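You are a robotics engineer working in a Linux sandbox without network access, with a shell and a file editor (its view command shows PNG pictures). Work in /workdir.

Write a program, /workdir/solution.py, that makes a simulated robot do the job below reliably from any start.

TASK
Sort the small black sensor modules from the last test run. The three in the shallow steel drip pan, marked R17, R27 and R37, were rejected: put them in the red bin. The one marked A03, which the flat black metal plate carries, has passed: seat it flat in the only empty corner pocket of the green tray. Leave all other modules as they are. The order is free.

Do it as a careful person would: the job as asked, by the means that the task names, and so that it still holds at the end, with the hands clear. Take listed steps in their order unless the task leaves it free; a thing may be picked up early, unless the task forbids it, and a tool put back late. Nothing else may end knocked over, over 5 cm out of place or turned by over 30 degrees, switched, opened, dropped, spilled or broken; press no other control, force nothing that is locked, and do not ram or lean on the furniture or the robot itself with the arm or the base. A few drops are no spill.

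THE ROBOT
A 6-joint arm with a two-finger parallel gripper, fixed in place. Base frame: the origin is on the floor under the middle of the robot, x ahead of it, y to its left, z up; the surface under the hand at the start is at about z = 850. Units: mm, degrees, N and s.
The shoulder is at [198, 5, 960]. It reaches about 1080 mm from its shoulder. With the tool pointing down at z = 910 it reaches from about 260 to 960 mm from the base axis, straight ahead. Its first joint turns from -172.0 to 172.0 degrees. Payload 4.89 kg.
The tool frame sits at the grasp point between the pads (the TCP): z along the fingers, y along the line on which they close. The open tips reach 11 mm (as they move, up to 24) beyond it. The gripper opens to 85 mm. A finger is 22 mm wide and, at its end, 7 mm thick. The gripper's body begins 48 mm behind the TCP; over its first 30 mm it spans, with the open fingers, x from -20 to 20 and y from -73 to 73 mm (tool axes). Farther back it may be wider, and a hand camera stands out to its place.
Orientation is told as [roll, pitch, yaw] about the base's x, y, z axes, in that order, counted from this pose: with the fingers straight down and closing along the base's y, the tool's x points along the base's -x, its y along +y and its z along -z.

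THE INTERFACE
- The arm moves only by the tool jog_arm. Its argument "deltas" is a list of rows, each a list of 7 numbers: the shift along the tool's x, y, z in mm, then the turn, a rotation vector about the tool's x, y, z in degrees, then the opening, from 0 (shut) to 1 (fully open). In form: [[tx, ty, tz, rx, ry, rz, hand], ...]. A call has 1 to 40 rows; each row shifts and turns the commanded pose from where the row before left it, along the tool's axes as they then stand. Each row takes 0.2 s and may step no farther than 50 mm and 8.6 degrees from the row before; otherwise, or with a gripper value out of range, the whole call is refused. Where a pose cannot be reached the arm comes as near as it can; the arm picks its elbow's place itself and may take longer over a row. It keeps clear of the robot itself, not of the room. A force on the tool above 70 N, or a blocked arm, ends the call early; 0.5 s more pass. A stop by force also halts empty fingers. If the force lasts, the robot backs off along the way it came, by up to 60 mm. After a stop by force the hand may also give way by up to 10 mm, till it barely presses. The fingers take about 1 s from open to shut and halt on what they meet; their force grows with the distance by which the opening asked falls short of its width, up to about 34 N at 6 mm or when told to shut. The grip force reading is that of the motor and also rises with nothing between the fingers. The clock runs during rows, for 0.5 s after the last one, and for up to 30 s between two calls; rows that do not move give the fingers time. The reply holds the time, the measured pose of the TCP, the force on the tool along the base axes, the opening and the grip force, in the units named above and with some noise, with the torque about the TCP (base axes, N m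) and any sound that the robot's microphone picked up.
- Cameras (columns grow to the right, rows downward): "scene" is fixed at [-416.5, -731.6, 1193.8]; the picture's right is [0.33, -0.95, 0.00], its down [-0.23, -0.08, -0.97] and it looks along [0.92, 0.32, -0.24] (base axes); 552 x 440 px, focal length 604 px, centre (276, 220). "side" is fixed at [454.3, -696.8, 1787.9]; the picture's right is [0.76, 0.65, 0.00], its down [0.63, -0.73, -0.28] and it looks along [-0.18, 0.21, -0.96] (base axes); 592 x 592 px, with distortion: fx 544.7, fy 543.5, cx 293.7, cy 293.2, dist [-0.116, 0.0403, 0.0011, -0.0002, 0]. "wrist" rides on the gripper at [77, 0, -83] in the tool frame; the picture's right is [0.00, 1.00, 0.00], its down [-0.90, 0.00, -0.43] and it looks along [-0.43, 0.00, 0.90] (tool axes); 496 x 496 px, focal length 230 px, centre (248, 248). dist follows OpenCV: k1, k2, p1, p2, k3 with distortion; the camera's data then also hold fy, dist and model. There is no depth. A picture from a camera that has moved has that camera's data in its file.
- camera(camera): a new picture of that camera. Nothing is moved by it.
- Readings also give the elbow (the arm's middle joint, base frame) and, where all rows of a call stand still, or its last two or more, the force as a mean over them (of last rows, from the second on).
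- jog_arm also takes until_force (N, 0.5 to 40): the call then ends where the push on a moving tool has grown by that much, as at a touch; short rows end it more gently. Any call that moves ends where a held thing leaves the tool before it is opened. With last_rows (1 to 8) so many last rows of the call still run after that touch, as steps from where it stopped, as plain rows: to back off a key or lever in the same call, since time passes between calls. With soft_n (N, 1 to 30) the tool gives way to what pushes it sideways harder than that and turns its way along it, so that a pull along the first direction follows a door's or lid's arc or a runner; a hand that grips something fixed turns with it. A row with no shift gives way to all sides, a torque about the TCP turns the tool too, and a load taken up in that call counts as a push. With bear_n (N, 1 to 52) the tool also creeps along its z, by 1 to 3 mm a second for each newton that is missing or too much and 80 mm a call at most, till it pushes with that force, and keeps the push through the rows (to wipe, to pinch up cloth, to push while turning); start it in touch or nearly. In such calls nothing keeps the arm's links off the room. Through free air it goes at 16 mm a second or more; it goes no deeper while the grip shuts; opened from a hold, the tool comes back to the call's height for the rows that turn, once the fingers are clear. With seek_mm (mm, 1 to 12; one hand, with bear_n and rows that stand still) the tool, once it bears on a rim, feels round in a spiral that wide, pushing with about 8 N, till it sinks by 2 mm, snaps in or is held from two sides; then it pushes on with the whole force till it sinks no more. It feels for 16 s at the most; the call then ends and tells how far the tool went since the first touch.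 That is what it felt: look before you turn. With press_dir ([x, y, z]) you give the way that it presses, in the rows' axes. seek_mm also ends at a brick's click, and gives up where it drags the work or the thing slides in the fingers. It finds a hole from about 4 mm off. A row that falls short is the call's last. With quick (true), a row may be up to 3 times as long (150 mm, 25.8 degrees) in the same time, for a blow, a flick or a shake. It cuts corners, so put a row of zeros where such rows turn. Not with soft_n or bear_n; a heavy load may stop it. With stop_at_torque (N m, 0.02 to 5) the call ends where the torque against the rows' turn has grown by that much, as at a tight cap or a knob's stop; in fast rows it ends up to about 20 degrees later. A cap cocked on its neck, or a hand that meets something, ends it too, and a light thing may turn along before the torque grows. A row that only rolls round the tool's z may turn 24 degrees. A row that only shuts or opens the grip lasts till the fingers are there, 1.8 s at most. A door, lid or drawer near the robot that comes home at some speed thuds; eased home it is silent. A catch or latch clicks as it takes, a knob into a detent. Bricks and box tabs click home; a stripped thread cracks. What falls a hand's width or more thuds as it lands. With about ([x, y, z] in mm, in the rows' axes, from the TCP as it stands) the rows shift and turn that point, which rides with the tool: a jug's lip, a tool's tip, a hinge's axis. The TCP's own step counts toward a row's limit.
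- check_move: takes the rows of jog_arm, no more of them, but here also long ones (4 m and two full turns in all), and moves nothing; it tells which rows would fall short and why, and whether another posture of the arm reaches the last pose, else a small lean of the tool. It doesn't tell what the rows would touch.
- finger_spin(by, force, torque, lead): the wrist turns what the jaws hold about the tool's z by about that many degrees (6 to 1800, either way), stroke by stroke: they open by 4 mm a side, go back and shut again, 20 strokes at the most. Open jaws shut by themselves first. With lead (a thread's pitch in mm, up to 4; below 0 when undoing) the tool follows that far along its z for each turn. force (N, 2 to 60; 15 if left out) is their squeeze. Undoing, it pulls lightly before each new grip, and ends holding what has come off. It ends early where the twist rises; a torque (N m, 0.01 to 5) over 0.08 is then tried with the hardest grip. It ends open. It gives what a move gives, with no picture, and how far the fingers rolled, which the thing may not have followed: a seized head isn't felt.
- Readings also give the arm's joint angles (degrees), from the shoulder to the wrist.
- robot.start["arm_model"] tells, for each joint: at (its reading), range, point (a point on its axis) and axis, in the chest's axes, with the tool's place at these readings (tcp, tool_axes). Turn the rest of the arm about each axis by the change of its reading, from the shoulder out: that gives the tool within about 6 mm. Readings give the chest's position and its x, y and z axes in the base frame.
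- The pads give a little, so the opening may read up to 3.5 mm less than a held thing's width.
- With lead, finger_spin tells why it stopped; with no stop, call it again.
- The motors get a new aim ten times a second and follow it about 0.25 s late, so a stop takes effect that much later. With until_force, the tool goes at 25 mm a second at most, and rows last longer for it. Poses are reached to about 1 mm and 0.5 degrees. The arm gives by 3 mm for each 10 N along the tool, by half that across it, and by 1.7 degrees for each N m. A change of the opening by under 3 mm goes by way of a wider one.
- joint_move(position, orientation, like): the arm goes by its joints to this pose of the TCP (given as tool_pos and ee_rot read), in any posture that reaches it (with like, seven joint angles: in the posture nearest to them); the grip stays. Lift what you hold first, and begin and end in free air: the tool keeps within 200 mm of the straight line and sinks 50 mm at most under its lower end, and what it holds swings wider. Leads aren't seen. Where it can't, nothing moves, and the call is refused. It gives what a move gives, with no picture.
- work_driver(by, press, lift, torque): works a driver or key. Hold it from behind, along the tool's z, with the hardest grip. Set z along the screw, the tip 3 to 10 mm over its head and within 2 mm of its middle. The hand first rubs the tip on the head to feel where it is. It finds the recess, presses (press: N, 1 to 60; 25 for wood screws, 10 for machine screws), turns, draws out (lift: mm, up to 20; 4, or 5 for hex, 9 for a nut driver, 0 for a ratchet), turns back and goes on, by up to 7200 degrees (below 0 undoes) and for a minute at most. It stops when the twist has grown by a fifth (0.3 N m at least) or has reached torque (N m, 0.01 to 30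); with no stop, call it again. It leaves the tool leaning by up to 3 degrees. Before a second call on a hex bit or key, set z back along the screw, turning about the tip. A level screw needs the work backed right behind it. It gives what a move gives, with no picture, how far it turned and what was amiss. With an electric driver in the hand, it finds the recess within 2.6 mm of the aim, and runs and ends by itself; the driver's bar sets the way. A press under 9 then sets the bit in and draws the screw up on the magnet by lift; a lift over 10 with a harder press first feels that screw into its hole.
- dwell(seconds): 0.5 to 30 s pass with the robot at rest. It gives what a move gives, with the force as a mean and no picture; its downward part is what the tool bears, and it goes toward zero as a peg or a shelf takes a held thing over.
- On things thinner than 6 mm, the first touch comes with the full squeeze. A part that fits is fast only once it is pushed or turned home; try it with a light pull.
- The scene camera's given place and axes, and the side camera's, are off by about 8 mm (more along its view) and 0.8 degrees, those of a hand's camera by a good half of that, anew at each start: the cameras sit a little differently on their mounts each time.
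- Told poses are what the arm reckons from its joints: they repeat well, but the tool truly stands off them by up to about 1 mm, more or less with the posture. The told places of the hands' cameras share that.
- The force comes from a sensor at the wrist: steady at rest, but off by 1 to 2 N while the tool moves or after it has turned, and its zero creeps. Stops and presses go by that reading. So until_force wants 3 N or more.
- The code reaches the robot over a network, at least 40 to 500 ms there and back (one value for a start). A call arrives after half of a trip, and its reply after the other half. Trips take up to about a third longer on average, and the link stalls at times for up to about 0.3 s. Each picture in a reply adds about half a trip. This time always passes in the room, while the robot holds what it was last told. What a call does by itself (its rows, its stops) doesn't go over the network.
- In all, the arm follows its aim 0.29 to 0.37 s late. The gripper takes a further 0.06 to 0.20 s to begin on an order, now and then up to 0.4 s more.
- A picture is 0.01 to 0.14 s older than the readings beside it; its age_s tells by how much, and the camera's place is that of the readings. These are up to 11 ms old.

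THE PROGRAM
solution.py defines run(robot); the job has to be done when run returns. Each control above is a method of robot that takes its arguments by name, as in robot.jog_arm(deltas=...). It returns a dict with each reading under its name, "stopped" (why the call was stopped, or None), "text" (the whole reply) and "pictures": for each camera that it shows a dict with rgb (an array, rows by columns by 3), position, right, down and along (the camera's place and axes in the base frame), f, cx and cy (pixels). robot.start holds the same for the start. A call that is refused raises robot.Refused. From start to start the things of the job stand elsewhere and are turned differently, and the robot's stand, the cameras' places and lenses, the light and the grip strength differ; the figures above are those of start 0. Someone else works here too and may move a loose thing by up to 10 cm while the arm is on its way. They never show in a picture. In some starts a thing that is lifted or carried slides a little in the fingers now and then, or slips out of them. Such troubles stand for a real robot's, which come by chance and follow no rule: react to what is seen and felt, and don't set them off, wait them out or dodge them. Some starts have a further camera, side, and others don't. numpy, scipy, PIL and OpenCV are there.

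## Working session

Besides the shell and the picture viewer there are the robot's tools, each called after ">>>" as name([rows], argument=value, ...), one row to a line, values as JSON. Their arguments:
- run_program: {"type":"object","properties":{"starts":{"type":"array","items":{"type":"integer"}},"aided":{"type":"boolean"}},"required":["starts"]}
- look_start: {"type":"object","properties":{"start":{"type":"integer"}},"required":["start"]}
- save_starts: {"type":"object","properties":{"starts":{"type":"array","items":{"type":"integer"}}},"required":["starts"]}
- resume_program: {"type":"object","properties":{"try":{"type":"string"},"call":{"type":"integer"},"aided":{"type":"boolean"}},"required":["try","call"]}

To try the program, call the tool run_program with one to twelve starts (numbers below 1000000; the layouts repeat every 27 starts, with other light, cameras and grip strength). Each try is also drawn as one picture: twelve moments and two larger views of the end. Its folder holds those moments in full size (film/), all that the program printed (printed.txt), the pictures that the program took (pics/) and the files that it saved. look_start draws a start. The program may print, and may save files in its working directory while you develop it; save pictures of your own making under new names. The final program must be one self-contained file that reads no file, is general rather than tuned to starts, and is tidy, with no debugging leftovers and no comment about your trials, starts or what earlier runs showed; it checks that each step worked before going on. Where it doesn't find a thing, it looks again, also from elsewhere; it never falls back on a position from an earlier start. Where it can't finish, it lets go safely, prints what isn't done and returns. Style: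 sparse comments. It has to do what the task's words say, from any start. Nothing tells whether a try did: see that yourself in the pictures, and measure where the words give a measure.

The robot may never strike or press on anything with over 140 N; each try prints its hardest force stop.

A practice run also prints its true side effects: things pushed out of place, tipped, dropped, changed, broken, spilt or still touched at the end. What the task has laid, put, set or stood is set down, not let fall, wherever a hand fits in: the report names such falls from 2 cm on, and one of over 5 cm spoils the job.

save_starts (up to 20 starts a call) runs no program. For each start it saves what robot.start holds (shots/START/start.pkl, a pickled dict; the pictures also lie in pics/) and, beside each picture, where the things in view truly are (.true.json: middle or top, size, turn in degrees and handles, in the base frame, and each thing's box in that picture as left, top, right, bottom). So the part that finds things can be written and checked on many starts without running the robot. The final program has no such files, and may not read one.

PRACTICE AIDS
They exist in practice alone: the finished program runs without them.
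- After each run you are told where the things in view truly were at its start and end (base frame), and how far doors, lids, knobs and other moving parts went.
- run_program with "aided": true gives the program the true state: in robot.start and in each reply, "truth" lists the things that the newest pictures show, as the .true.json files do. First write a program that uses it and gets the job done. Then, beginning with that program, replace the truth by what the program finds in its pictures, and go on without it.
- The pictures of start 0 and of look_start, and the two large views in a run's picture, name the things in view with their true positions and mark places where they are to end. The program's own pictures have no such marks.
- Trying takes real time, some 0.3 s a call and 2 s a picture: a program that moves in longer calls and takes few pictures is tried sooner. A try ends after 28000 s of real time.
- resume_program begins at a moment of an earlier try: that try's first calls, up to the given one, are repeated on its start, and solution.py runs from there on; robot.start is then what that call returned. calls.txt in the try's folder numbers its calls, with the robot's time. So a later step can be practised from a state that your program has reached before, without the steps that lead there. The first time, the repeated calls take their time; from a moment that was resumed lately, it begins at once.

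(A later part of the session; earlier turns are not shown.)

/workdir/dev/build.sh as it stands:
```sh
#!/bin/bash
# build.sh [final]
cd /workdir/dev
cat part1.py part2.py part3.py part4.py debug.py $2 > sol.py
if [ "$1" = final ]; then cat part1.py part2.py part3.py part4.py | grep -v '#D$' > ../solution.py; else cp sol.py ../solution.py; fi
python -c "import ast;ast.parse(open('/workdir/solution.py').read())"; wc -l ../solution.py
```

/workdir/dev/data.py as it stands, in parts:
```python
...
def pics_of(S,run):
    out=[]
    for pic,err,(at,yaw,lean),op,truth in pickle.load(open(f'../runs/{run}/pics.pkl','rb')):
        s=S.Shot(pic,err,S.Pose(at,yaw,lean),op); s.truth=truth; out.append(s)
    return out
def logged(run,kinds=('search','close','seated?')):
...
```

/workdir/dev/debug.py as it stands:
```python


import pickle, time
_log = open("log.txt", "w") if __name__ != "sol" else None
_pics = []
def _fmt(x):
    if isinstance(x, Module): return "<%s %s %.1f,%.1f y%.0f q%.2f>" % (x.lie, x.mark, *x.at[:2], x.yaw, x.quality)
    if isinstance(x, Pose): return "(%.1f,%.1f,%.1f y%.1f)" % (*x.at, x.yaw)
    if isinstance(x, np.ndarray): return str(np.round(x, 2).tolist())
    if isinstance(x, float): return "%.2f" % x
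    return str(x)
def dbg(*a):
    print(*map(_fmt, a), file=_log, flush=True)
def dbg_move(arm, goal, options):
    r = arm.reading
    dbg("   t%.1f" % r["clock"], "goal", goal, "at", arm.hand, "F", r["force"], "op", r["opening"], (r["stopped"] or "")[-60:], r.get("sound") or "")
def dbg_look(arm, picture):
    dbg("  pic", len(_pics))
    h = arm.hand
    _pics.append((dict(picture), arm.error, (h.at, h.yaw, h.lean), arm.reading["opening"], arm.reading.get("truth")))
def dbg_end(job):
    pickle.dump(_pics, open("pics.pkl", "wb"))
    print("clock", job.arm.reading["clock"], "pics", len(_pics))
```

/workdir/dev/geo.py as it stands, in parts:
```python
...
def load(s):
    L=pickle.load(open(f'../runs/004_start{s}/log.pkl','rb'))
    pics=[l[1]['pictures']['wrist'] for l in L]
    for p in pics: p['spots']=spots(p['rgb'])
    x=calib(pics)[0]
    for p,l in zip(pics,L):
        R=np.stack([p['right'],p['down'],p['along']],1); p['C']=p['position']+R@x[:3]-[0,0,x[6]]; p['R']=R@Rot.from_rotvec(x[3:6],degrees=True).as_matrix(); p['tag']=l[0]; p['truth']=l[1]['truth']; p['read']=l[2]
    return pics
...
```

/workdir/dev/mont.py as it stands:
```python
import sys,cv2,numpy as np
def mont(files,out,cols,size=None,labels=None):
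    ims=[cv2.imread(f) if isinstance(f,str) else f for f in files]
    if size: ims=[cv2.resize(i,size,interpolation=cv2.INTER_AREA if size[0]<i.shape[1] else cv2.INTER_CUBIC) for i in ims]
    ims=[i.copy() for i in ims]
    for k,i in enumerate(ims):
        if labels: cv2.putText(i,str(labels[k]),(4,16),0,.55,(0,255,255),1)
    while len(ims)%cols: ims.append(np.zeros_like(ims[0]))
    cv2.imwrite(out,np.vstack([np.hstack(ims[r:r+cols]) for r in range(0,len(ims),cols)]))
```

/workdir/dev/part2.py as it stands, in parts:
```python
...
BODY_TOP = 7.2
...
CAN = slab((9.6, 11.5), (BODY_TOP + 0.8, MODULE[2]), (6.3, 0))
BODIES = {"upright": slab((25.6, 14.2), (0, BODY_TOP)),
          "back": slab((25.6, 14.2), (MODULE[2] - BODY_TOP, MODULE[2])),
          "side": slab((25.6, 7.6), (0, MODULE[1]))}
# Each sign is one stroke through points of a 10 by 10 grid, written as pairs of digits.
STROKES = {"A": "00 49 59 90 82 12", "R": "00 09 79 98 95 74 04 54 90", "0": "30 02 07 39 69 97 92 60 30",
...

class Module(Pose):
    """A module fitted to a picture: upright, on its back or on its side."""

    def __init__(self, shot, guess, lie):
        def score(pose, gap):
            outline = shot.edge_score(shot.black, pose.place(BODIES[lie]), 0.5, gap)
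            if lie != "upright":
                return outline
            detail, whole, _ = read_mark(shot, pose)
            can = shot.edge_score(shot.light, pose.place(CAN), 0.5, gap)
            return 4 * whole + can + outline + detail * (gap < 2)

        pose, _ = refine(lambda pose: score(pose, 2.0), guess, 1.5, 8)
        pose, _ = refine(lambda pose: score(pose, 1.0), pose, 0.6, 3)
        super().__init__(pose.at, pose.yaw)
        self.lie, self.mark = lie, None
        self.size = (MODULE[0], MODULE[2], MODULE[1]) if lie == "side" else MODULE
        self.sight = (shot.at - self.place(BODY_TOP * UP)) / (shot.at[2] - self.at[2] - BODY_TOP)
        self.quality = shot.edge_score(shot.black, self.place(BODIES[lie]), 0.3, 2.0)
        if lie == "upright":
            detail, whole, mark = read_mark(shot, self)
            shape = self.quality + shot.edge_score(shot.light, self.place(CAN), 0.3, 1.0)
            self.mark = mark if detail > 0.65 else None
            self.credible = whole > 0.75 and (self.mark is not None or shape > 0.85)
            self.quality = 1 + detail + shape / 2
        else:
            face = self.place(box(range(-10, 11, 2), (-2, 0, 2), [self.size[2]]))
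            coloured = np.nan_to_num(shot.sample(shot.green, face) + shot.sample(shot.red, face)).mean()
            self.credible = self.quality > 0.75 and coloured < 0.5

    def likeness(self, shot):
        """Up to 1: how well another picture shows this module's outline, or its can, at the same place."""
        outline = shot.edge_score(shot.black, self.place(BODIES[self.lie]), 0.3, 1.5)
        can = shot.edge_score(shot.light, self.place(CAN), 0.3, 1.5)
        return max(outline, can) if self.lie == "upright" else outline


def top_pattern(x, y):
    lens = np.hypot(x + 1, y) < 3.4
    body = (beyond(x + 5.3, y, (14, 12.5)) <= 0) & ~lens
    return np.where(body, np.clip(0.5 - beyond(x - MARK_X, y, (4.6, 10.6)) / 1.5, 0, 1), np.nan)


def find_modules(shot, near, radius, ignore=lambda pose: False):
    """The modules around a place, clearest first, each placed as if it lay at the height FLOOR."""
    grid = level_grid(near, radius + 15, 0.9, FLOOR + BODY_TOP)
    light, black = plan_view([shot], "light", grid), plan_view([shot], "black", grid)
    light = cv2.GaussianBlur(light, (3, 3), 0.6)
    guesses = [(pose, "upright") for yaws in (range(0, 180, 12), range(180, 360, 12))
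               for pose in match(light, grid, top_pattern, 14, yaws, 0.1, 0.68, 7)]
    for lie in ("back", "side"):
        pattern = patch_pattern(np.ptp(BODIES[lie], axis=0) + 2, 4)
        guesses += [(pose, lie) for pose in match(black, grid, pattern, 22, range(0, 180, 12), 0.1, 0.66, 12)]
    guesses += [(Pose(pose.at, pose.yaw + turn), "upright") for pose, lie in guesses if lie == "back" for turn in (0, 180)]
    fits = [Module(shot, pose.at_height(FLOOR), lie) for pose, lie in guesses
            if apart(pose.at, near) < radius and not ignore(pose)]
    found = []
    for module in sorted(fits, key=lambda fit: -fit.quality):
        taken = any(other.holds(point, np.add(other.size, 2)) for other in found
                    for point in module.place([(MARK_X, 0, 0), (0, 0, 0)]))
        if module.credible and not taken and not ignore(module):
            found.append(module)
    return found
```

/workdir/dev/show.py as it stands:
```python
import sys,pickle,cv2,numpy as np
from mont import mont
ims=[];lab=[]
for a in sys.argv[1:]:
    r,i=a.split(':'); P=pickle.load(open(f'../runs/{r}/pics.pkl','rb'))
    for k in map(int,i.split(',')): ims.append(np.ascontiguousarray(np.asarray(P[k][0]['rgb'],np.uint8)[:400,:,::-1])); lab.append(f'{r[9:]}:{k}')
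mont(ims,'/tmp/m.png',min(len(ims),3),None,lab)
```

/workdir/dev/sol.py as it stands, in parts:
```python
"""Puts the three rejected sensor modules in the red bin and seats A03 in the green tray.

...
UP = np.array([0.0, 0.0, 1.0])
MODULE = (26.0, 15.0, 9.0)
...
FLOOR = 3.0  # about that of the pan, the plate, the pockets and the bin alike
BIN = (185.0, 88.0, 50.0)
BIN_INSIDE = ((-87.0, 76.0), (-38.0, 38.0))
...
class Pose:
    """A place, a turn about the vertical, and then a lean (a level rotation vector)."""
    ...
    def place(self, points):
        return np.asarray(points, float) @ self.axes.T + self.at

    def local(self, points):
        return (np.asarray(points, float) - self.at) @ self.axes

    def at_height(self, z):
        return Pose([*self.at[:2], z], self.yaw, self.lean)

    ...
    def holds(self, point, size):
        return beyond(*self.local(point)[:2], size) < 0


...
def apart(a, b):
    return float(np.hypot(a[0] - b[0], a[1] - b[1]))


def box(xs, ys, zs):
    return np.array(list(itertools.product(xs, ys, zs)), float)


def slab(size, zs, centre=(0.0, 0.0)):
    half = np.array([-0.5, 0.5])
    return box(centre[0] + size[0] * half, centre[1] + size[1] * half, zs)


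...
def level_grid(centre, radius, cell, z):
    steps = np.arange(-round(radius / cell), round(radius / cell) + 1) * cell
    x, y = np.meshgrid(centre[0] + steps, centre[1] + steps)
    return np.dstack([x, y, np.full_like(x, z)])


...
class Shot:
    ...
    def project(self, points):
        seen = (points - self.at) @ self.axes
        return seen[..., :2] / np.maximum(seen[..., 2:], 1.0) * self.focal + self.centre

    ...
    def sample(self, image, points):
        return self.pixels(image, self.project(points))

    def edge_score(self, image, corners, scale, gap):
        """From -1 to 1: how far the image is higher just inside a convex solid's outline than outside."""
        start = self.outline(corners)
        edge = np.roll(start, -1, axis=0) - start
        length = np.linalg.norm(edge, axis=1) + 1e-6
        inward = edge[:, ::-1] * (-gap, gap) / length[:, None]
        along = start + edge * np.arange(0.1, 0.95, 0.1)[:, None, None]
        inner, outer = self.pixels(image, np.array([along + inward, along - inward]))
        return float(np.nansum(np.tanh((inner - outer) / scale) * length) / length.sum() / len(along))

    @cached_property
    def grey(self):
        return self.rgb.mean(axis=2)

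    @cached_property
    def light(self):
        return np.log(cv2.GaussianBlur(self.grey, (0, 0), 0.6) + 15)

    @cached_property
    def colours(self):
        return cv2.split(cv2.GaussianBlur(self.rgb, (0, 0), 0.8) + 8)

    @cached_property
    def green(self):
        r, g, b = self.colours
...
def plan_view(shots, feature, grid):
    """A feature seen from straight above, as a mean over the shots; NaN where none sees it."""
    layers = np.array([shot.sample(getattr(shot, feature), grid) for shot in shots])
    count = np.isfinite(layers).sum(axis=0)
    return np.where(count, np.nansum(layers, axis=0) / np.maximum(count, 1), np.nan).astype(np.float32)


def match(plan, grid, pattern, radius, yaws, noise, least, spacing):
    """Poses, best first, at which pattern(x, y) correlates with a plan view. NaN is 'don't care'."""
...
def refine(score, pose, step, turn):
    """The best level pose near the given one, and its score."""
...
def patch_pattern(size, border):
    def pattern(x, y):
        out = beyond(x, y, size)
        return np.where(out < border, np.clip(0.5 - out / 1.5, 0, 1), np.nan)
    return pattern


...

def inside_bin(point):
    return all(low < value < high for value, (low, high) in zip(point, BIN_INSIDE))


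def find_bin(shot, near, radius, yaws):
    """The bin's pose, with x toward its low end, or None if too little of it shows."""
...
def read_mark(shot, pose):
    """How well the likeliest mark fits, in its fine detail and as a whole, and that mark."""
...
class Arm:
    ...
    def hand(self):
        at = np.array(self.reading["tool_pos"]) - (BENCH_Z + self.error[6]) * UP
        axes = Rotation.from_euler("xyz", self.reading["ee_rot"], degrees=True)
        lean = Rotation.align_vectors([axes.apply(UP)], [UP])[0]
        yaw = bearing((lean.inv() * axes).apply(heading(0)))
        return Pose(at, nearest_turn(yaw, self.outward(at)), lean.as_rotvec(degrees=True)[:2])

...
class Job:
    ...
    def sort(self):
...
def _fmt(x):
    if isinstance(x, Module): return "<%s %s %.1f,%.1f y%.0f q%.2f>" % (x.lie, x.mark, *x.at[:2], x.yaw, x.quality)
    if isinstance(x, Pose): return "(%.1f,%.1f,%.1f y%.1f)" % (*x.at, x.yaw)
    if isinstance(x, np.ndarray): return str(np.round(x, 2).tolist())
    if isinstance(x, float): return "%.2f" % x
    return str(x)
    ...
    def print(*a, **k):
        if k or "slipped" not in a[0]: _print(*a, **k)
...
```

View /tmp/m.png

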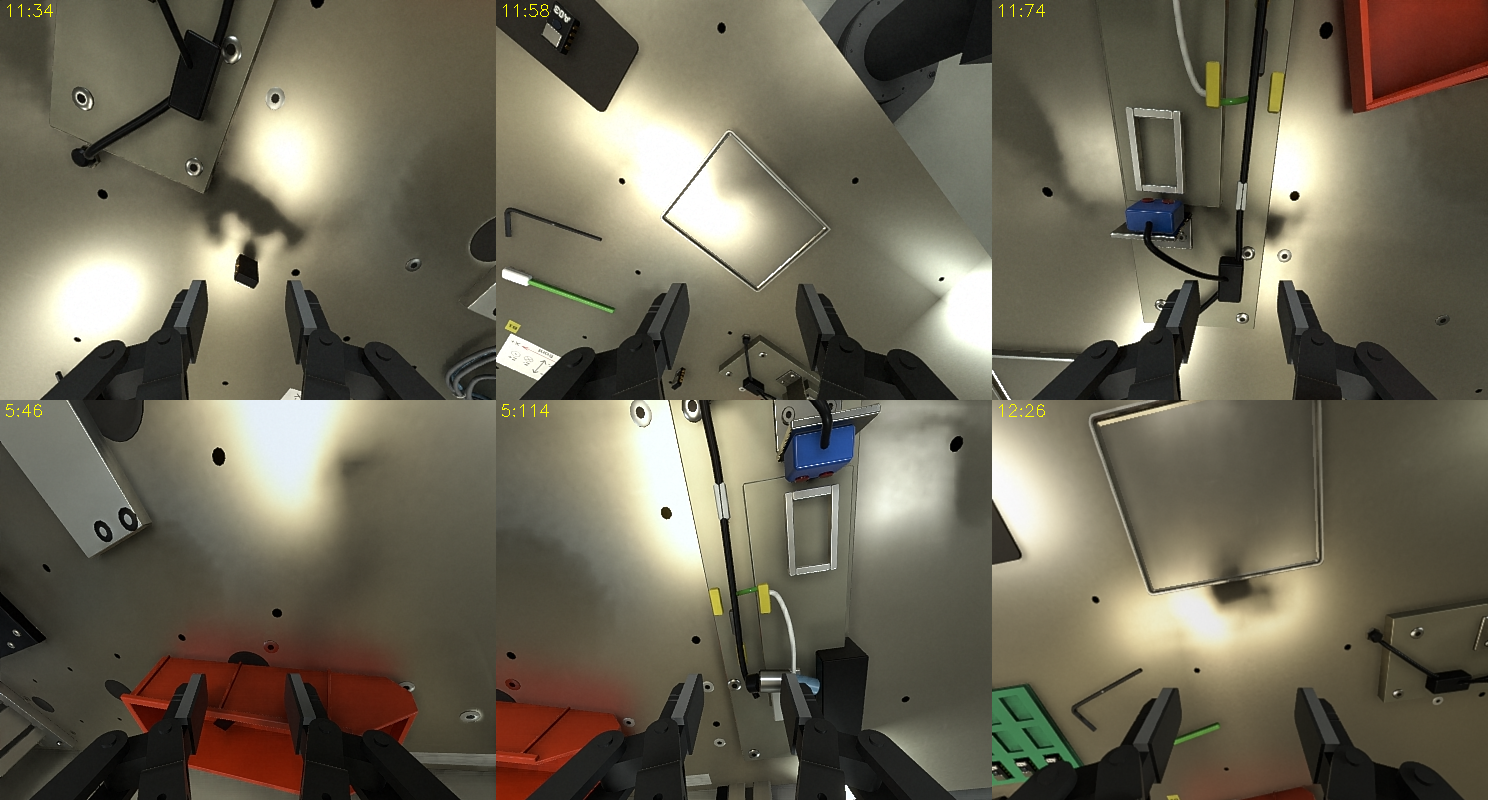

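```bash
cd /workdir/dev; python - <<'E'
s=open('part2.py').read()
s=s.replace('''BODIES = {"upright": slab((25.6, 14.2), (0, BODY_TOP)),
          "back": slab((25.6, 14.2), (MODULE[2] - BODY_TOP, MODULE[2])),
          "side": slab((25.6, 7.6), (0, MODULE[1]))}
''','''SIZES = {"upright": MODULE, "back": MODULE, "side": (26.0, 9.0, 15.0), "end": (15.0, 9.0, 26.0)}
BODIES = {"upright": slab((25.6, 14.2), (0, BODY_TOP)), "back": slab((25.6, 14.2), (1.8, 9.0)),
          "side": slab((25.6, 7.6), (0, 15.0)), "end": slab((14.2, 7.6), (0, 25.6))}
''')
s=s.replace('''        self.size = (MODULE[0], MODULE[2], MODULE[1]) if lie == "side" else MODULE
''','''        self.size = SIZES[lie]
''')
s=s.replace("upright, on its back or on its side.","upright, or on its back, side or end.")
s=s[:s.index('def find_modules')]+'''def distinct(modules):
    """The credible modules, clearest first, without those that overlap a clearer one."""
    kept = []
    for module in sorted(modules, key=lambda fit: -fit.quality):
        points = module.place([(0, 0, 0), (-module.size[0] / 3, 0, 0), (module.size[0] / 3, 0, 0)])
        if module.credible and not any(other.holds(at, np.add(other.size, 3)) for other in kept for at in points):
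            kept.append(module)
    return kept


def find_modules(shot, near, radius, ignore=lambda pose: False):
    """The modules around a place, clearest first, each placed as if it lay at the height FLOOR."""
    def guesses(feature, cell, pattern, reach, yaws):
        grid = level_grid(near, radius + 15, cell, FLOOR + BODY_TOP)
        plan = cv2.GaussianBlur(plan_view([shot], feature, grid), (3, 3), 0.6)
        return [pose.at_height(FLOOR) for pose in match(plan, grid, pattern, reach, yaws, 0.1, 0.66, reach / 2)
                if apart(pose.at, near) < radius and not ignore(pose)]

    found = distinct(Module(shot, pose, "upright") for yaws in (range(0, 180, 12), range(180, 360, 12))
                     for pose in guesses("light", 0.9, top_pattern, 14, yaws))
    for lie in ("back", "side"):
        for pose in guesses("black", 1.3, patch_pattern(np.add(SIZES[lie], 1), 4), 22, range(0, 180, 12)):
            if any(other.mark and other.holds(pose.at, MODULE) for other in found):
                continue
            fits = [Module(shot, pose, lie)]
            if fits[0].quality > 0.5:
                fits += [Module(shot, Pose(fits[0].at, fits[0].yaw + turn), other) for other, turn in
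                         (("upright", 0), ("upright", 180), ("side", 0), ("end", 0), ("end", 60), ("end", 120))]
            found = distinct(found + fits)
    return [module for module in found if not ignore(module)]
'''
s=s.replace('''self.quality = shot.edge_score(shot.black, self.place(BODIES[lie]), 0.3, 2.0)''','''self.quality = shot.edge_score(shot.black, self.place(BODIES[lie]), 0.3, 2.0)
        self.shot = shot  #D''')
s=s.replace('''            self.credible = self.quality > 0.75 and coloured < 0.5
''','''            self.credible = self.quality > 0.55 and coloured < 0.5
            self.q2 = self.quality
            self.quality = score(self, 1.0)
''')
open('part2.py','w').write(s)
E
./build.sh
cat > t8.py <<'E'
from data import *
import sol as S
cv2.setNumThreads(1)
rows=[]
for run in sys.argv[2:]:
    sh=pics_of(S,run); L=logged(run,('search','close')); seenat=[]
    for k,kind,ms in L:
        s=sh[k]; T=[t for t in s.truth if 'sensor module' in t['name']]
        key=(tuple((s.hand.at/20).round()),round(s.hand.yaw/20),str([t['centre'] for t in T if t['tilt']>45 and S.apart(t['centre'],s.hand.at)<120]))
        if key in seenat: continue
        seenat.append(key)
        R=60 if kind=='close' else 125
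        t0=time.time(); F=S.find_modules(s,s.hand.at,R); dt=time.time()-t0; hit=set()
        for m in F:
            d=[S.apart(m.at,t['centre']) for t in T] or [99]; i=int(np.argmin(d)); t=T[i] if d[i]<9 else None
            if t: hit.add(i)
            B=m.place(S.BODIES[m.lie]); face=m.place(S.box(np.linspace(-.35,.35,7)*m.size[0],np.linspace(-.25,.25,3)*m.size[1],[m.size[2]]))
            rows.append(dict(run=run,k=k,kind=kind,lie=m.lie,mark=m.mark,at=m.at,yaw=m.yaw,t=t,q=m.quality,dt=dt,
              e=[s.edge_score(s.black,B,sc,g) for sc,g in ((.3,2),(.3,1),(5,1),(5,3))],face=np.exp(-np.nanmean(s.sample(s.black,face))),px=s.project(m.at+[0,0,5])))
        for i,t in enumerate(T):
            c=np.array(t['centre'])-[0,0,850]
            if i not in hit and S.apart(c,s.hand.at)<R-5 and np.isfinite(s.sample(s.grey,c+S.box((-9,9),(-9,9),[0]))).all():
                rows.append(dict(run=run,k=k,kind=kind,lie='MISS',t=t,px=s.project(c),dt=dt))
pickle.dump(rows,open(sys.argv[1],'wb'))
E
(OMP_NUM_THREADS=1 timeout 560 python t8.py /tmp/a.pkl 013_start3 013_start5 013_start12 & OMP_NUM_THREADS=1 timeout 560 python t8.py /tmp/b.pkl 013_start7 013_start9 013_start11; wait) 2>&1 | tail -5
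cat > t9.py <<'E'
from data import *
R=pickle.load(open('/tmp/a.pkl','rb'))+pickle.load(open('/tmp/b.pkl','rb'))
def tl(t):
    if t is None: return 'none'
    h=t['foot_top_z'][1]-t['foot_top_z'][0]
    return 'upright' if t['tilt']<45 else 'back' if t['tilt']>135 else 'end' if h>22 else 'side'
G={}
for r in R: G.setdefault((tl(r['t']),r['lie'],r['kind']),[]).append(r)
if __name__=='__main__':
  for k in sorted(G):
    v=G[k]
    if k[1]=='MISS': print(k,len(v)); continue
    f=lambda a: np.percentile(a,[0,10,50,90,100]).round(2)
    print(k,len(v),'q2',f([r['e'][0] for r in v]),'q',f([r['q'] for r in v]),'sharp',f([r['e'][2]/r['e'][3] for r in v]),'face',f([r['face'] for r in v])[[0,2,4]].round())
  print(np.percentile([r['dt'] for r in R],[10,50,90,100]))
E
python t9.py
```

```text
1229 ../solution.py
('back', 'back', 'close') 4 q2 [0.98 0.99 0.99 1.   1.  ] q [0.8  0.8  0.82 0.86 0.86] sharp [0.51 0.53 0.59 0.64 0.65] face [27. 33. 47.]
('back', 'back', 'search') 23 q2 [0.58 0.73 0.99 1.   1.  ] q [0.53 0.58 0.76 0.84 0.89] sharp [0.38 0.44 0.51 0.62 0.73] face [21. 29. 70.]
('back', 'end', 'search') 1 q2 [0.99 0.99 0.99 0.99 0.99] q [0.76 0.76 0.76 0.76 0.76] sharp [0.46 0.46 0.46 0.46 0.46] face [33. 33. 33.]
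('back', 'side', 'search') 2 q2 [0.86 0.86 0.87 0.88 0.88] q [0.67 0.67 0.68 0.68 0.68] sharp [0.55 0.55 0.56 0.56 0.57] face [27. 28. 29.]
('end', 'MISS', 'close') 1
('end', 'MISS', 'search') 2
('end', 'back', 'close') 1 q2 [0.72 0.72 0.72 0.72 0.72] q [0.45 0.45 0.45 0.45 0.45] sharp [0.56 0.56 0.56 0.56 0.56] face [38. 38. 38.]
('end', 'end', 'close') 5 q2 [0.97 0.97 0.97 0.98 0.98] q [0.72 0.73 0.74 0.8  0.83] sharp [0.42 0.42 0.46 0.58 0.59] face [30. 47. 66.]
('end', 'end', 'search') 11 q2 [0.63 0.91 0.99 0.99 0.99] q [0.58 0.74 0.76 0.83 0.83] sharp [0.39 0.4  0.5  0.56 0.65] face [37. 60. 75.]
('end', 'side', 'search') 6 q2 [0.63 0.64 0.7  0.99 1.  ] q [0.44 0.45 0.49 0.85 0.86] sharp [0.51 0.51 0.54 0.6  0.61] face [38. 42. 73.]
('none', 'back', 'close') 4 q2 [0.57 0.6  0.7  0.82 0.87] q [0.25 0.32 0.5  0.53 0.54] sharp [0.36 0.4  0.49 0.83 0.97] face [27. 41. 72.]
('none', 'back', 'search') 31 q2 [0.56 0.59 0.68 0.82 0.9 ] q [0.22 0.29 0.46 0.67 0.74] sharp [0.37 0.39 0.5  0.66 0.69] face [27. 43. 91.]
('none', 'end', 'close') 1 q2 [0.73 0.73 0.73 0.73 0.73] q [0.57 0.57 0.57 0.57 0.57] sharp [0.61 0.61 0.61 0.61 0.61] face [29. 29. 29.]
('none', 'end', 'search') 14 q2 [0.7  0.71 0.77 0.87 0.89] q [0.52 0.55 0.6  0.67 0.71] sharp [0.44 0.48 0.57 0.65 0.66] face [31. 55. 71.]
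('none', 'side', 'close') 5 q2 [0.57 0.6  0.64 0.72 0.75] q [0.41 0.42 0.46 0.53 0.55] sharp [0.41 0.45 0.59 0.72 0.76] face [30. 33. 56.]
('none', 'side', 'search') 33 q2 [0.55 0.59 0.63 0.73 0.77] q [0.35 0.4  0.49 0.56 0.59] sharp [0.43 0.47 0.53 0.61 0.7 ] face [25. 58. 84.]
('side', 'MISS', 'search') 9
('side', 'back', 'search') 1 q2 [0.77 0.77 0.77 0.77 0.77] q [0.56 0.56 0.56 0.56 0.56] sharp [0.62 0.62 0.62 0.62 0.62] face [51. 51. 51.]
('side', 'side', 'close') 2 q2 [0.84 0.86 0.92 0.98 1.  ] q [0.69 0.71 0.8  0.89 0.91] sharp [0.47 0.48 0.53 0.59 0.6 ] face [33. 43. 54.]
('side', 'side', 'search') 7 q2 [0.55 0.58 0.64 0.98 0.99] q [0.31 0.33 0.55 0.83 0.83] sharp [0.45 0.45 0.49 0.57 0.6 ] face [30. 48. 78.]
('upright', 'MISS', 'search') 1
('upright', 'back', 'search') 1 q2 [0.96 0.96 0.96 0.96 0.96] q [0.68 0.68 0.68 0.68 0.68] sharp [0.46 0.46 0.46 0.46 0.46] face [151. 151. 151.]
('upright', 'upright', 'close') 58 q2 [-0.13 -0.    0.89  0.94  0.97] q [2.19 2.29 2.52 2.64 2.69] sharp [-0.78  0.06  0.83  1.05  3.79] face [ 57.  87. 144.]
('upright', 'upright', 'search') 104 q2 [-0.56  0.01  0.85  0.92  0.99] q [1.76 2.07 2.45 2.69 2.76] sharp [-1.02  0.34  0.67  1.02  1.4 ] face [ 54. 101. 164.]
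[0.98 2.62 4.84 7.28]
```

```bash
cd /workdir/dev; cat > t10.py <<'E'
from t9 import *
P={}
def crop(r):
    if r['run'] not in P: P[r['run']]=pickle.load(open(f"../runs/{r['run']}/pics.pkl",'rb'))
    im=np.ascontiguousarray(np.asarray(P[r['run']][r['k']][0]['rgb'],np.uint8)[...,::-1])
    return cv2.getRectSubPix(im,(72,72),tuple(map(float,r['px'])))
sel=[r for r in R if r['t'] and (r['lie']=='MISS' or (r['lie']!='upright' and (r['e'][0]<.9 or tl(r['t'])!=r['lie'])))]
fal=sorted([r for r in R if not r['t']],key=lambda r:-r['e'][0])[:50-len(sel)]
sel+=fal
mont([crop(r) for r in sel],'/tmp/m.png',10,(148,148),[f"{r['run'][9:]}:{r['k']} {tl(r['t'])[0]}>{r['lie'][0]} "+('%.2f'%r['e'][0])[1:] if 'e' in r else f"{r['run'][9:]}:{r['k']} {tl(r['t'])[0]} X" for r in sel])
E
python t10.py
```

```text
(no output)
```

View /tmp/m.png

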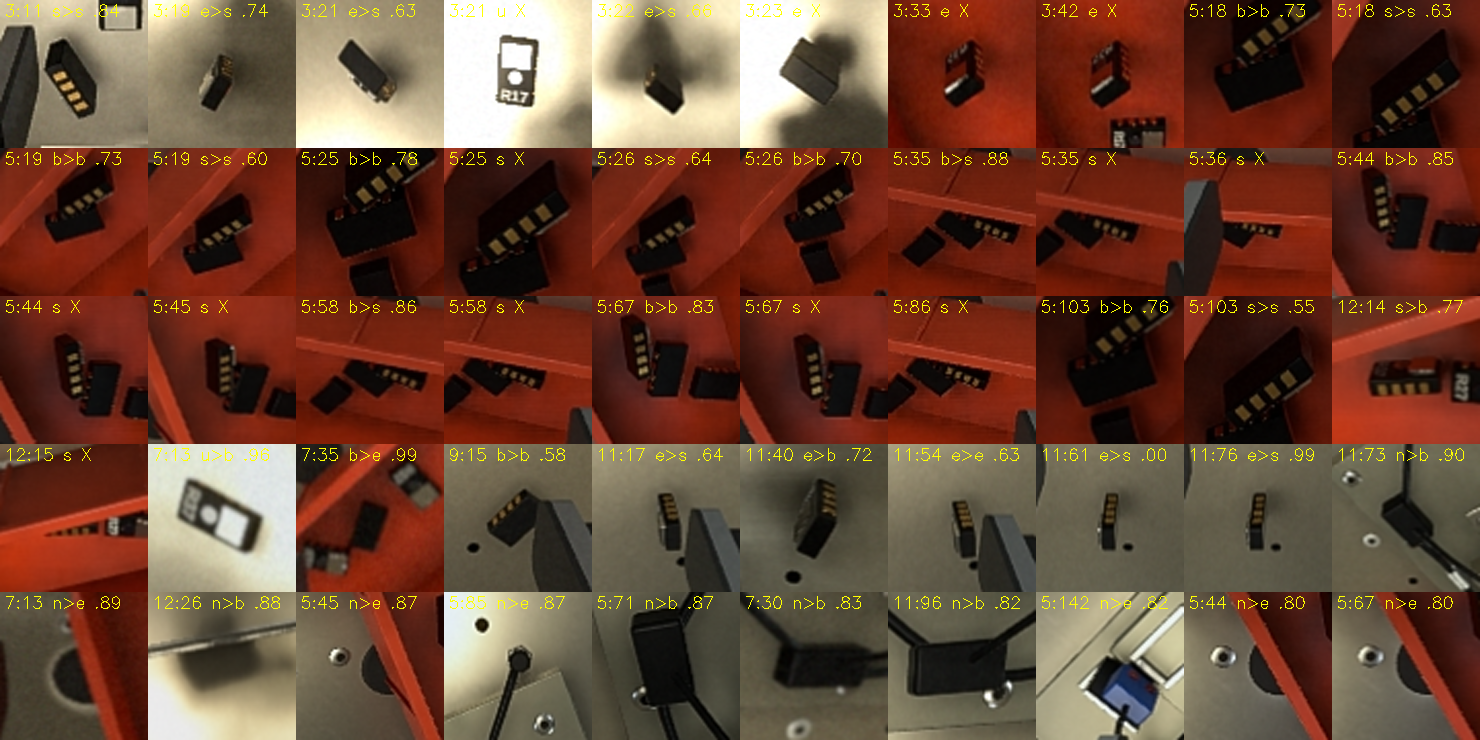

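```bash
cd /workdir/dev; cat > t11.py <<'E'
from t9 import *
import sol as S
SH={}; out=[]
for r in R:
    if r['run'] not in SH: SH={r['run']:pics_of(S,r['run'])}
    sh=SH[r['run']]; s=sh[r['k']]
    if r['t'] and tl(r['t'])=='upright' and r['lie']!='upright':
        for dy in (90,-90):
            m=S.Module(s,S.Pose([*r['t']['centre'][:2],3],r['t']['yaw']+dy),'upright'); print(r['run'],r['k'],r['t']['centre'],r['t']['tilt'],S._fmt(m),m.credible,S.read_mark(s,m))
    if r['lie']=='MISS': continue
    c=r['at']+[0,0,7]; sight=(s.at-c)/(s.at[2]-c[2])
    own=np.nanmedian(s.sample(s.black,c+S.box((-3,0,3),(-3,0,3),[0])))
    ray=c+np.arange(-8,36,3)[:,None]*sight
    V=np.array([f.sample(f.black,ray) for f in sh[:6]])
    for f in sh[:6]:
        if not hasattr(f,'hat'): f.hat=cv2.morphologyEx(f.black,cv2.MORPH_TOPHAT,np.ones((31,31)))
    H=np.array([f.sample(f.hat,ray) for f in sh[:6]])
    t0=[t for f in sh[:6] for t in f.truth if 'sensor' in t['name'] and S.apart(t['centre'],c)<12]
    if t0: continue
    out.append((bool(r['t']),r['lie'],np.nanmax(np.nanmedian(V,0))-own,np.nanmax(np.nanmedian(H,0)),r['e'][0],r['run'][9:],r['k'],c[:2].round()))
for tr in (True,False):
    v=[o for o in out if o[0]==tr and o[1]!='upright']
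    print(tr,len(v),np.percentile([o[2] for o in v],[0,5,10,25,50,75,90,95,100]),np.percentile([o[3] for o in v],[0,5,10,25,50,75,90,95,100]))
    for o in sorted(v,key=lambda o:o[3]*(-1 if tr else 1))[:8 if tr else 22]: print('   %s %.2f %.2f q%.2f %s:%d %s'%o[1:])
E
python -W ignore t11.py
```

```text
013_start3 21 [572.0, -543.0, 854.0] 0 <upright None 571.1,-541.6 y127 q2.42> True (0.5057371847580302, 0.8057433690914124, 'R17')
013_start3 21 [572.0, -543.0, 854.0] 0 <upright None 571.0,-541.9 y-50 q1.80> False (0.3119164839488088, 0.6101492466605013, 'R37')
013_start7 13 [687.0, -418.0, 854.0] 0 <upright None 683.2,-419.1 y31 q1.32> False (0.10107595216006211, 0.4522747722163503, 'A03')
013_start7 13 [687.0, -418.0, 854.0] 0 <upright None 686.7,-416.7 y-144 q1.54> False (0.26779917096252354, 0.6968575540947429, 'R37')
True 60 [-1.99 -1.91 -1.8  -1.63 -1.38 -1.01 -0.77 -0.68  0.71] [0.   0.   0.01 0.01 0.02 0.07 0.13 0.19 0.26]
   end -1.47 0.26 q0.99 7:35 [ 860. -358.]
   back -1.52 0.20 q0.99 5:44 [ 986. -468.]
   back -1.57 0.20 q1.00 5:67 [ 987. -468.]
   back -0.76 0.19 q1.00 5:15 [ 839. -471.]
   back -1.14 0.17 q0.99 5:16 [ 839. -470.]
   back -1.58 0.14 q0.99 5:25 [ 987. -468.]
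   back -1.69 0.13 q0.99 5:103 [ 987. -468.]
   back -1.55 0.10 q0.99 5:26 [ 987. -468.]
False 88 [nan nan nan nan nan nan nan nan nan] [nan nan nan nan nan nan nan nan nan]
   back -0.23 0.01 q0.59 5:45 [ 826. -406.]
   side -0.45 0.51 q0.73 5:41 [ 581. -442.]
   back -0.53 0.52 q0.69 5:99 [ 662. -380.]
   end -0.91 0.58 q0.70 5:145 [ 638. -377.]
   end -0.89 0.60 q0.82 5:142 [ 639. -376.]
   side -0.75 0.63 q0.75 5:165 [ 641. -385.]
   side -0.38 0.70 q0.61 3:22 [ 579. -447.]
   back 0.04 0.76 q0.56 5:69 [ 792. -577.]
   side -0.13 0.82 q0.73 3:48 [ 578. -446.]
   side 0.04 0.93 q0.68 5:108 [ 579. -443.]
   side -0.03 1.06 q0.64 5:30 [ 580. -445.]
   side 0.02 1.07 q0.61 5:35 [ 905. -477.]
   side 0.12 1.07 q0.61 5:86 [ 905. -478.]
   side 0.07 1.07 q0.61 5:58 [ 904. -478.]
   side 0.51 1.15 q0.65 5:79 [ 582. -446.]
   side 0.43 1.16 q0.66 5:29 [ 582. -446.]
   end 0.21 1.20 q0.80 5:67 [ 905. -468.]
   side 0.79 1.21 q0.65 5:38 [ 582. -446.]
   end 0.24 1.21 q0.80 5:44 [ 905. -468.]
   end 0.18 1.21 q0.87 5:45 [ 904. -468.]
   end -0.04 1.21 q0.75 5:31 [ 572. -444.]
   end -0.01 1.22 q0.76 5:81 [ 573. -444.]
```

```bash
cd /workdir/dev; python - <<'E'
s=open('part2.py').read()
a=s.index('class Module(Pose)'); b=s.index('def top_pattern')
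s=s[:a]+'''class Module(Pose):
    """A module fitted to pictures: upright, or on its back, side or end."""

    def __init__(self, shots, guess, lie):
        shot = shots[0]

        def outline(pose, scale, gap):
            return np.mean([each.edge_score(each.black, pose.place(BODIES[lie]), scale, gap) for each in shots])

        def score(pose, gap):
            if lie != "upright":
                return outline(pose, 0.5, gap)
            detail, whole, _ = read_mark(shot, pose)
            can = shot.edge_score(shot.light, pose.place(CAN), 0.5, gap)
            return 4 * whole + can + outline(pose, 0.5, gap) + detail * (gap < 2)

        pose, _ = refine(lambda pose: score(pose, 2.0), guess, 1.5, 8)
        pose, self.fit = refine(lambda pose: score(pose, 1.0), pose, 0.6, 3)
        super().__init__(pose.at, pose.yaw)
        self.lie, self.size, self.mark = lie, SIZES[lie], None
        self.sight = (shot.at - self.place(BODY_TOP * UP)) / (shot.at[2] - self.at[2] - BODY_TOP)
        self.contrast = outline(self, 0.3, 2.0)
        if lie == "upright":
            detail, whole, mark = read_mark(shot, self)
            shape = self.contrast + shot.edge_score(shot.light, self.place(CAN), 0.3, 1.0)
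            self.mark = mark if detail > 0.65 else None
            self.credible = whole > 0.75 and (self.mark is not None or shape > 0.85)
        else:
            face = self.place(box((-0.3, 0, 0.3), (-0.2, 0, 0.2), [1]) * self.size)
            coloured = np.nan_to_num(shot.sample(shot.green, face) + shot.sample(shot.red, face)).mean()
            self.credible = self.contrast > 0.6 and coloured < 0.5


'''+s[b:]
s=s.replace("-fit.quality","-fit.fit").replace("fits[0].quality > 0.5","fits[0].contrast > 0.45").replace("Module(shot, ","Module([shot], ")
s+='''

def agree_on_module(shots, near):
    """The module that pictures from different sides all show at a place, or None."""
    seen = [module for shot in shots for module in find_modules(shot, near, 18)]
    upright = distinct(module for module in seen if module.lie == "upright")
    if upright or not seen:
        return upright[0] if upright else None
    fits = [Module(shots, Pose(module.at, module.yaw + turn), lie)
            for module in seen for lie in ("back", "side", "end") for turn in (0, 60, 120)]
    best = max(fits, key=lambda fit: fit.fit)
    best = max((Module(shots, best.at_height(z), best.lie) for z in (0, FLOOR, 7, 12)), key=lambda fit: fit.fit)
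    return best if best.credible else None
'''
open('part2.py','w').write(s)

s=open('part1.py').read()
s=s.replace('''    @cached_property
    def edges(self):''','''    @cached_property
    def blots(self):
        """How much darker small things are than the ground around them."""
        return cv2.morphologyEx(self.black, cv2.MORPH_TOPHAT, np.ones((31, 31)))

    @cached_property
    def edges(self):''')
s=s.replace('''def inside_bin(point):
    return all(low < value < high for value, (low, high) in zip(point, BIN_INSIDE))


''','')
s+='''

def inside_bin(points):
    (x0, x1), (y0, y1) = BIN_INSIDE
    return (x0 < points[..., 0]) & (points[..., 0] < x1) & (y0 < points[..., 1]) & (points[..., 1] < y1)


def bin_contents(shot, bin_pose):
    """What shows on the bin's floor, as (pose, size) boxes in its frame, and how many modules that is."""
    grid = level_grid((0, 0), BIN[0] / 2, 1.0, FLOOR + 5)
    mask = ((plan_view([shot], "red", bin_pose.place(grid)) < 0.6) & inside_bin(grid)).astype(np.uint8)
    mask = cv2.morphologyEx(cv2.morphologyEx(mask, cv2.MORPH_CLOSE, np.ones((3, 3))), cv2.MORPH_OPEN, np.ones((3, 3)))
    black = plan_view([shot], "black", bin_pose.place(grid))
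    dark = black > np.median(np.nan_to_num(black[inside_bin(grid)])) + 0.4
    boxes, count = [], 0
    for contour in cv2.findContours(mask, cv2.RETR_EXTERNAL, cv2.CHAIN_APPROX_NONE)[0]:
        patch = cv2.drawContours(np.zeros_like(mask), [contour], 0, 1, cv2.FILLED) > 0
        if (patch & dark).sum() > 50:
            middle, size, yaw = cv2.minAreaRect(grid[patch][:, :2].astype(np.float32))
            boxes.append((Pose([*middle, FLOOR], yaw), (*size, MODULE[2])))
            count += max(1, round(patch.sum() / 420))
            shot.areas = getattr(shot, "areas", []) + [(int(patch.sum()), int((patch & dark).sum()))]  #D
    return boxes, count
'''
open('part1.py','w').write(s)
s=open('debug.py').read()
s=s.replace('''"<%s %s %.1f,%.1f y%.0f q%.2f>" % (x.lie, x.mark, *x.at[:2], x.yaw, x.quality)''','''"<%s %s %.1f,%.1f y%.0f q%.2f>" % (x.lie, x.mark, *x.at[:2], x.yaw, x.contrast) + ("" if x.at[2] == 3 else "z%.0f" % x.at[2])''')
open('debug.py','w').write(s)
E
./build.sh
cat > t12.py <<'E'
from data import *
import sol as S, glob, os
for run in sorted(os.path.basename(p) for p in glob.glob('../runs/013_*')):
    sh=pics_of(S,run); o=[]; n=0
    for k,s in enumerate(sh):
        b=[t for t in s.truth if 'reject bin' in t['name']]
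        if not b: continue
        B=S.Pose([*b[0]['centre'][:2],0],b[0]['yaw'])
        if S.apart(B.at,s.hand.at)>75 or s.hand.at[2]>120 or s.opening<30: continue
        T=[t for t in s.truth if 'sensor module' in t['name'] and S.inside_bin(B.local(t['centre'])) and t['centre'][2]<875]
        bx,c=S.bin_contents(s,B); n+=1
        o.append(('!%d:%d/%d'%(k,c,len(T)) if c!=len(T) else '')+str(getattr(s,'areas',[])).replace(' ',''))
    print(run,n,*o[:14])
    s=sh[4]; v=[]
    for t in {tuple(t['centre']) for f in sh[:5] for t in f.truth if 'sensor module' in t['name']}:
        c=np.array([*t[:2],10.]); ray=c+np.arange(-8,36,3)[:,None]*np.array([-.1,.4,1])
        v.append(np.nanmax(np.nanmedian([f.sample(f.blots,ray) for f in sh[:6]],0)))
    print('   residents',np.sort(v)[:6],len(v))
E
python -W ignore t12.py
```

```text
1259 ../solution.py
013_start11 11 [(325,205)] !20:5/1[(2062,428)] [(334,208),(322,189)] !31:6/2[(2156,398),(316,207)] !37:6/2[(2138,385),(313,271)] !43:6/2[(2132,401),(323,227)] !49:6/2[(2138,390),(320,215)] !63:6/2[(2134,423),(320,251)] !78:6/2[(2088,376),(319,216)] !93:6/2[(2166,390),(309,229)] !107:6/2[(2097,375),(321,224)]
   residents [0.94 0.96 1.04 1.07 1.14 1.17] 12
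013_start12 3 [(231,215),(311,287)] [(250,229),(311,296)] [(238,211),(327,293),(264,165)]
   residents [1.15 1.21 1.22 1.23 1.23 1.28] 12
013_start3 7 [] [] [(120,110)] [(134,102)] [(328,194),(138,126)] [(126,96),(331,178)] [(98,93),(148,110),(276,133)]
   residents [1.06 1.14 1.15 1.15 1.16 1.19] 12
013_start5 16 [(297,262)] !18:1/2[(577,571)] !19:1/2[(511,499)] !25:2/3[(587,578),(289,289)] !26:2/3[(537,524),(247,247)] !46:0/3[] !48:2/3[(595,586),(303,303)] !49:2/3[(526,510),(244,244)] !75:2/3[(564,560),(300,300)] !76:2/3[(518,506),(242,242)] !103:2/3[(590,581),(303,303)] !104:2/3[(540,525),(246,246)] !121:2/3[(584,577),(298,298)] !122:2/3[(549,543),(239,239)]
   residents [0.48 0.52 0.72 0.75 0.89 0.97] 12
013_start7 4 [(265,265)] [(282,279),(331,131)] !25:5/3[(395,355),(337,187),(1465,180)] [(310,301),(317,106),(323,119)]
   residents [0.55 0.7  0.71 0.72 0.77 0.78] 12
013_start9 6 [] !22:4/1[(351,194),(1247,145)] [(328,152)] [(331,181),(355,355)] [(323,150),(83,83)] [(332,204),(347,180),(279,279)]
   residents [1.01 1.18 1.21 1.22 1.24 1.28] 12
```

```bash
cd /workdir/dev; python - <<'E'
s=open('part1.py').read()
s=s[:s.index('def bin_contents')]+'''def bin_contents(shot, bin_pose):
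    """What shows on the bin's floor, as (pose, size) boxes in its frame, and how many modules that is."""
    grid = level_grid((0, 0), BIN[0] / 2, 1.0, FLOOR + 5)
    red, blots = (plan_view([shot], feature, bin_pose.place(grid)) for feature in ("red", "blots"))
    mask = ((red < 0.6) & (blots > 0.45) & inside_bin(grid)).astype(np.uint8)
    mask = cv2.morphologyEx(mask, cv2.MORPH_CLOSE, np.ones((4, 4)))
    boxes, count = [], 0
    for contour in cv2.findContours(mask, cv2.RETR_EXTERNAL, cv2.CHAIN_APPROX_NONE)[0]:
        area = cv2.contourArea(cv2.convexHull(contour))
        if area > 60:
            middle, size, yaw = cv2.minAreaRect(contour)
            boxes.append((Pose([*(grid[0, 0, :2] + middle), FLOOR], yaw), (*np.add(size, 2), MODULE[2])))
            count += max(1, round(area / 340))
            shot.areas = getattr(shot, "areas", []) + [int(area)]  #D
    return boxes, count
'''
open('part1.py','w').write(s)
E
./build.sh; python -W ignore t12.py | grep -v resid; python show.py 013_start11:20 013_start7:25 013_start9:22
```

```text
1258 ../solution.py
013_start11 11 [312] [366] [320,307] [358,307] [366,310] [367,324] !49:3/2[60,361,320] !63:3/2[68,366,322] !78:3/2[60,360,319] [362,313] !107:3/2[70,353,319]
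013_start12 3 [304,298] [300,299] [277,327,247]
013_start3 7 [] [] [99] [112] [258,124] [91,280] [82,112,238]
013_start5 16 [290] [667] [555] [661,277] [591,236] !46:0/3[] [661,298] [571,233] [655,293] [560,231] [670,291] [633,233] [655,287] [621,227]
013_start7 4 [265] [268,257] [333,279,356] !26:4/3[921,279]
013_start9 6 [] [322] [274] [321,343] [249,77] [271,299,274]
```

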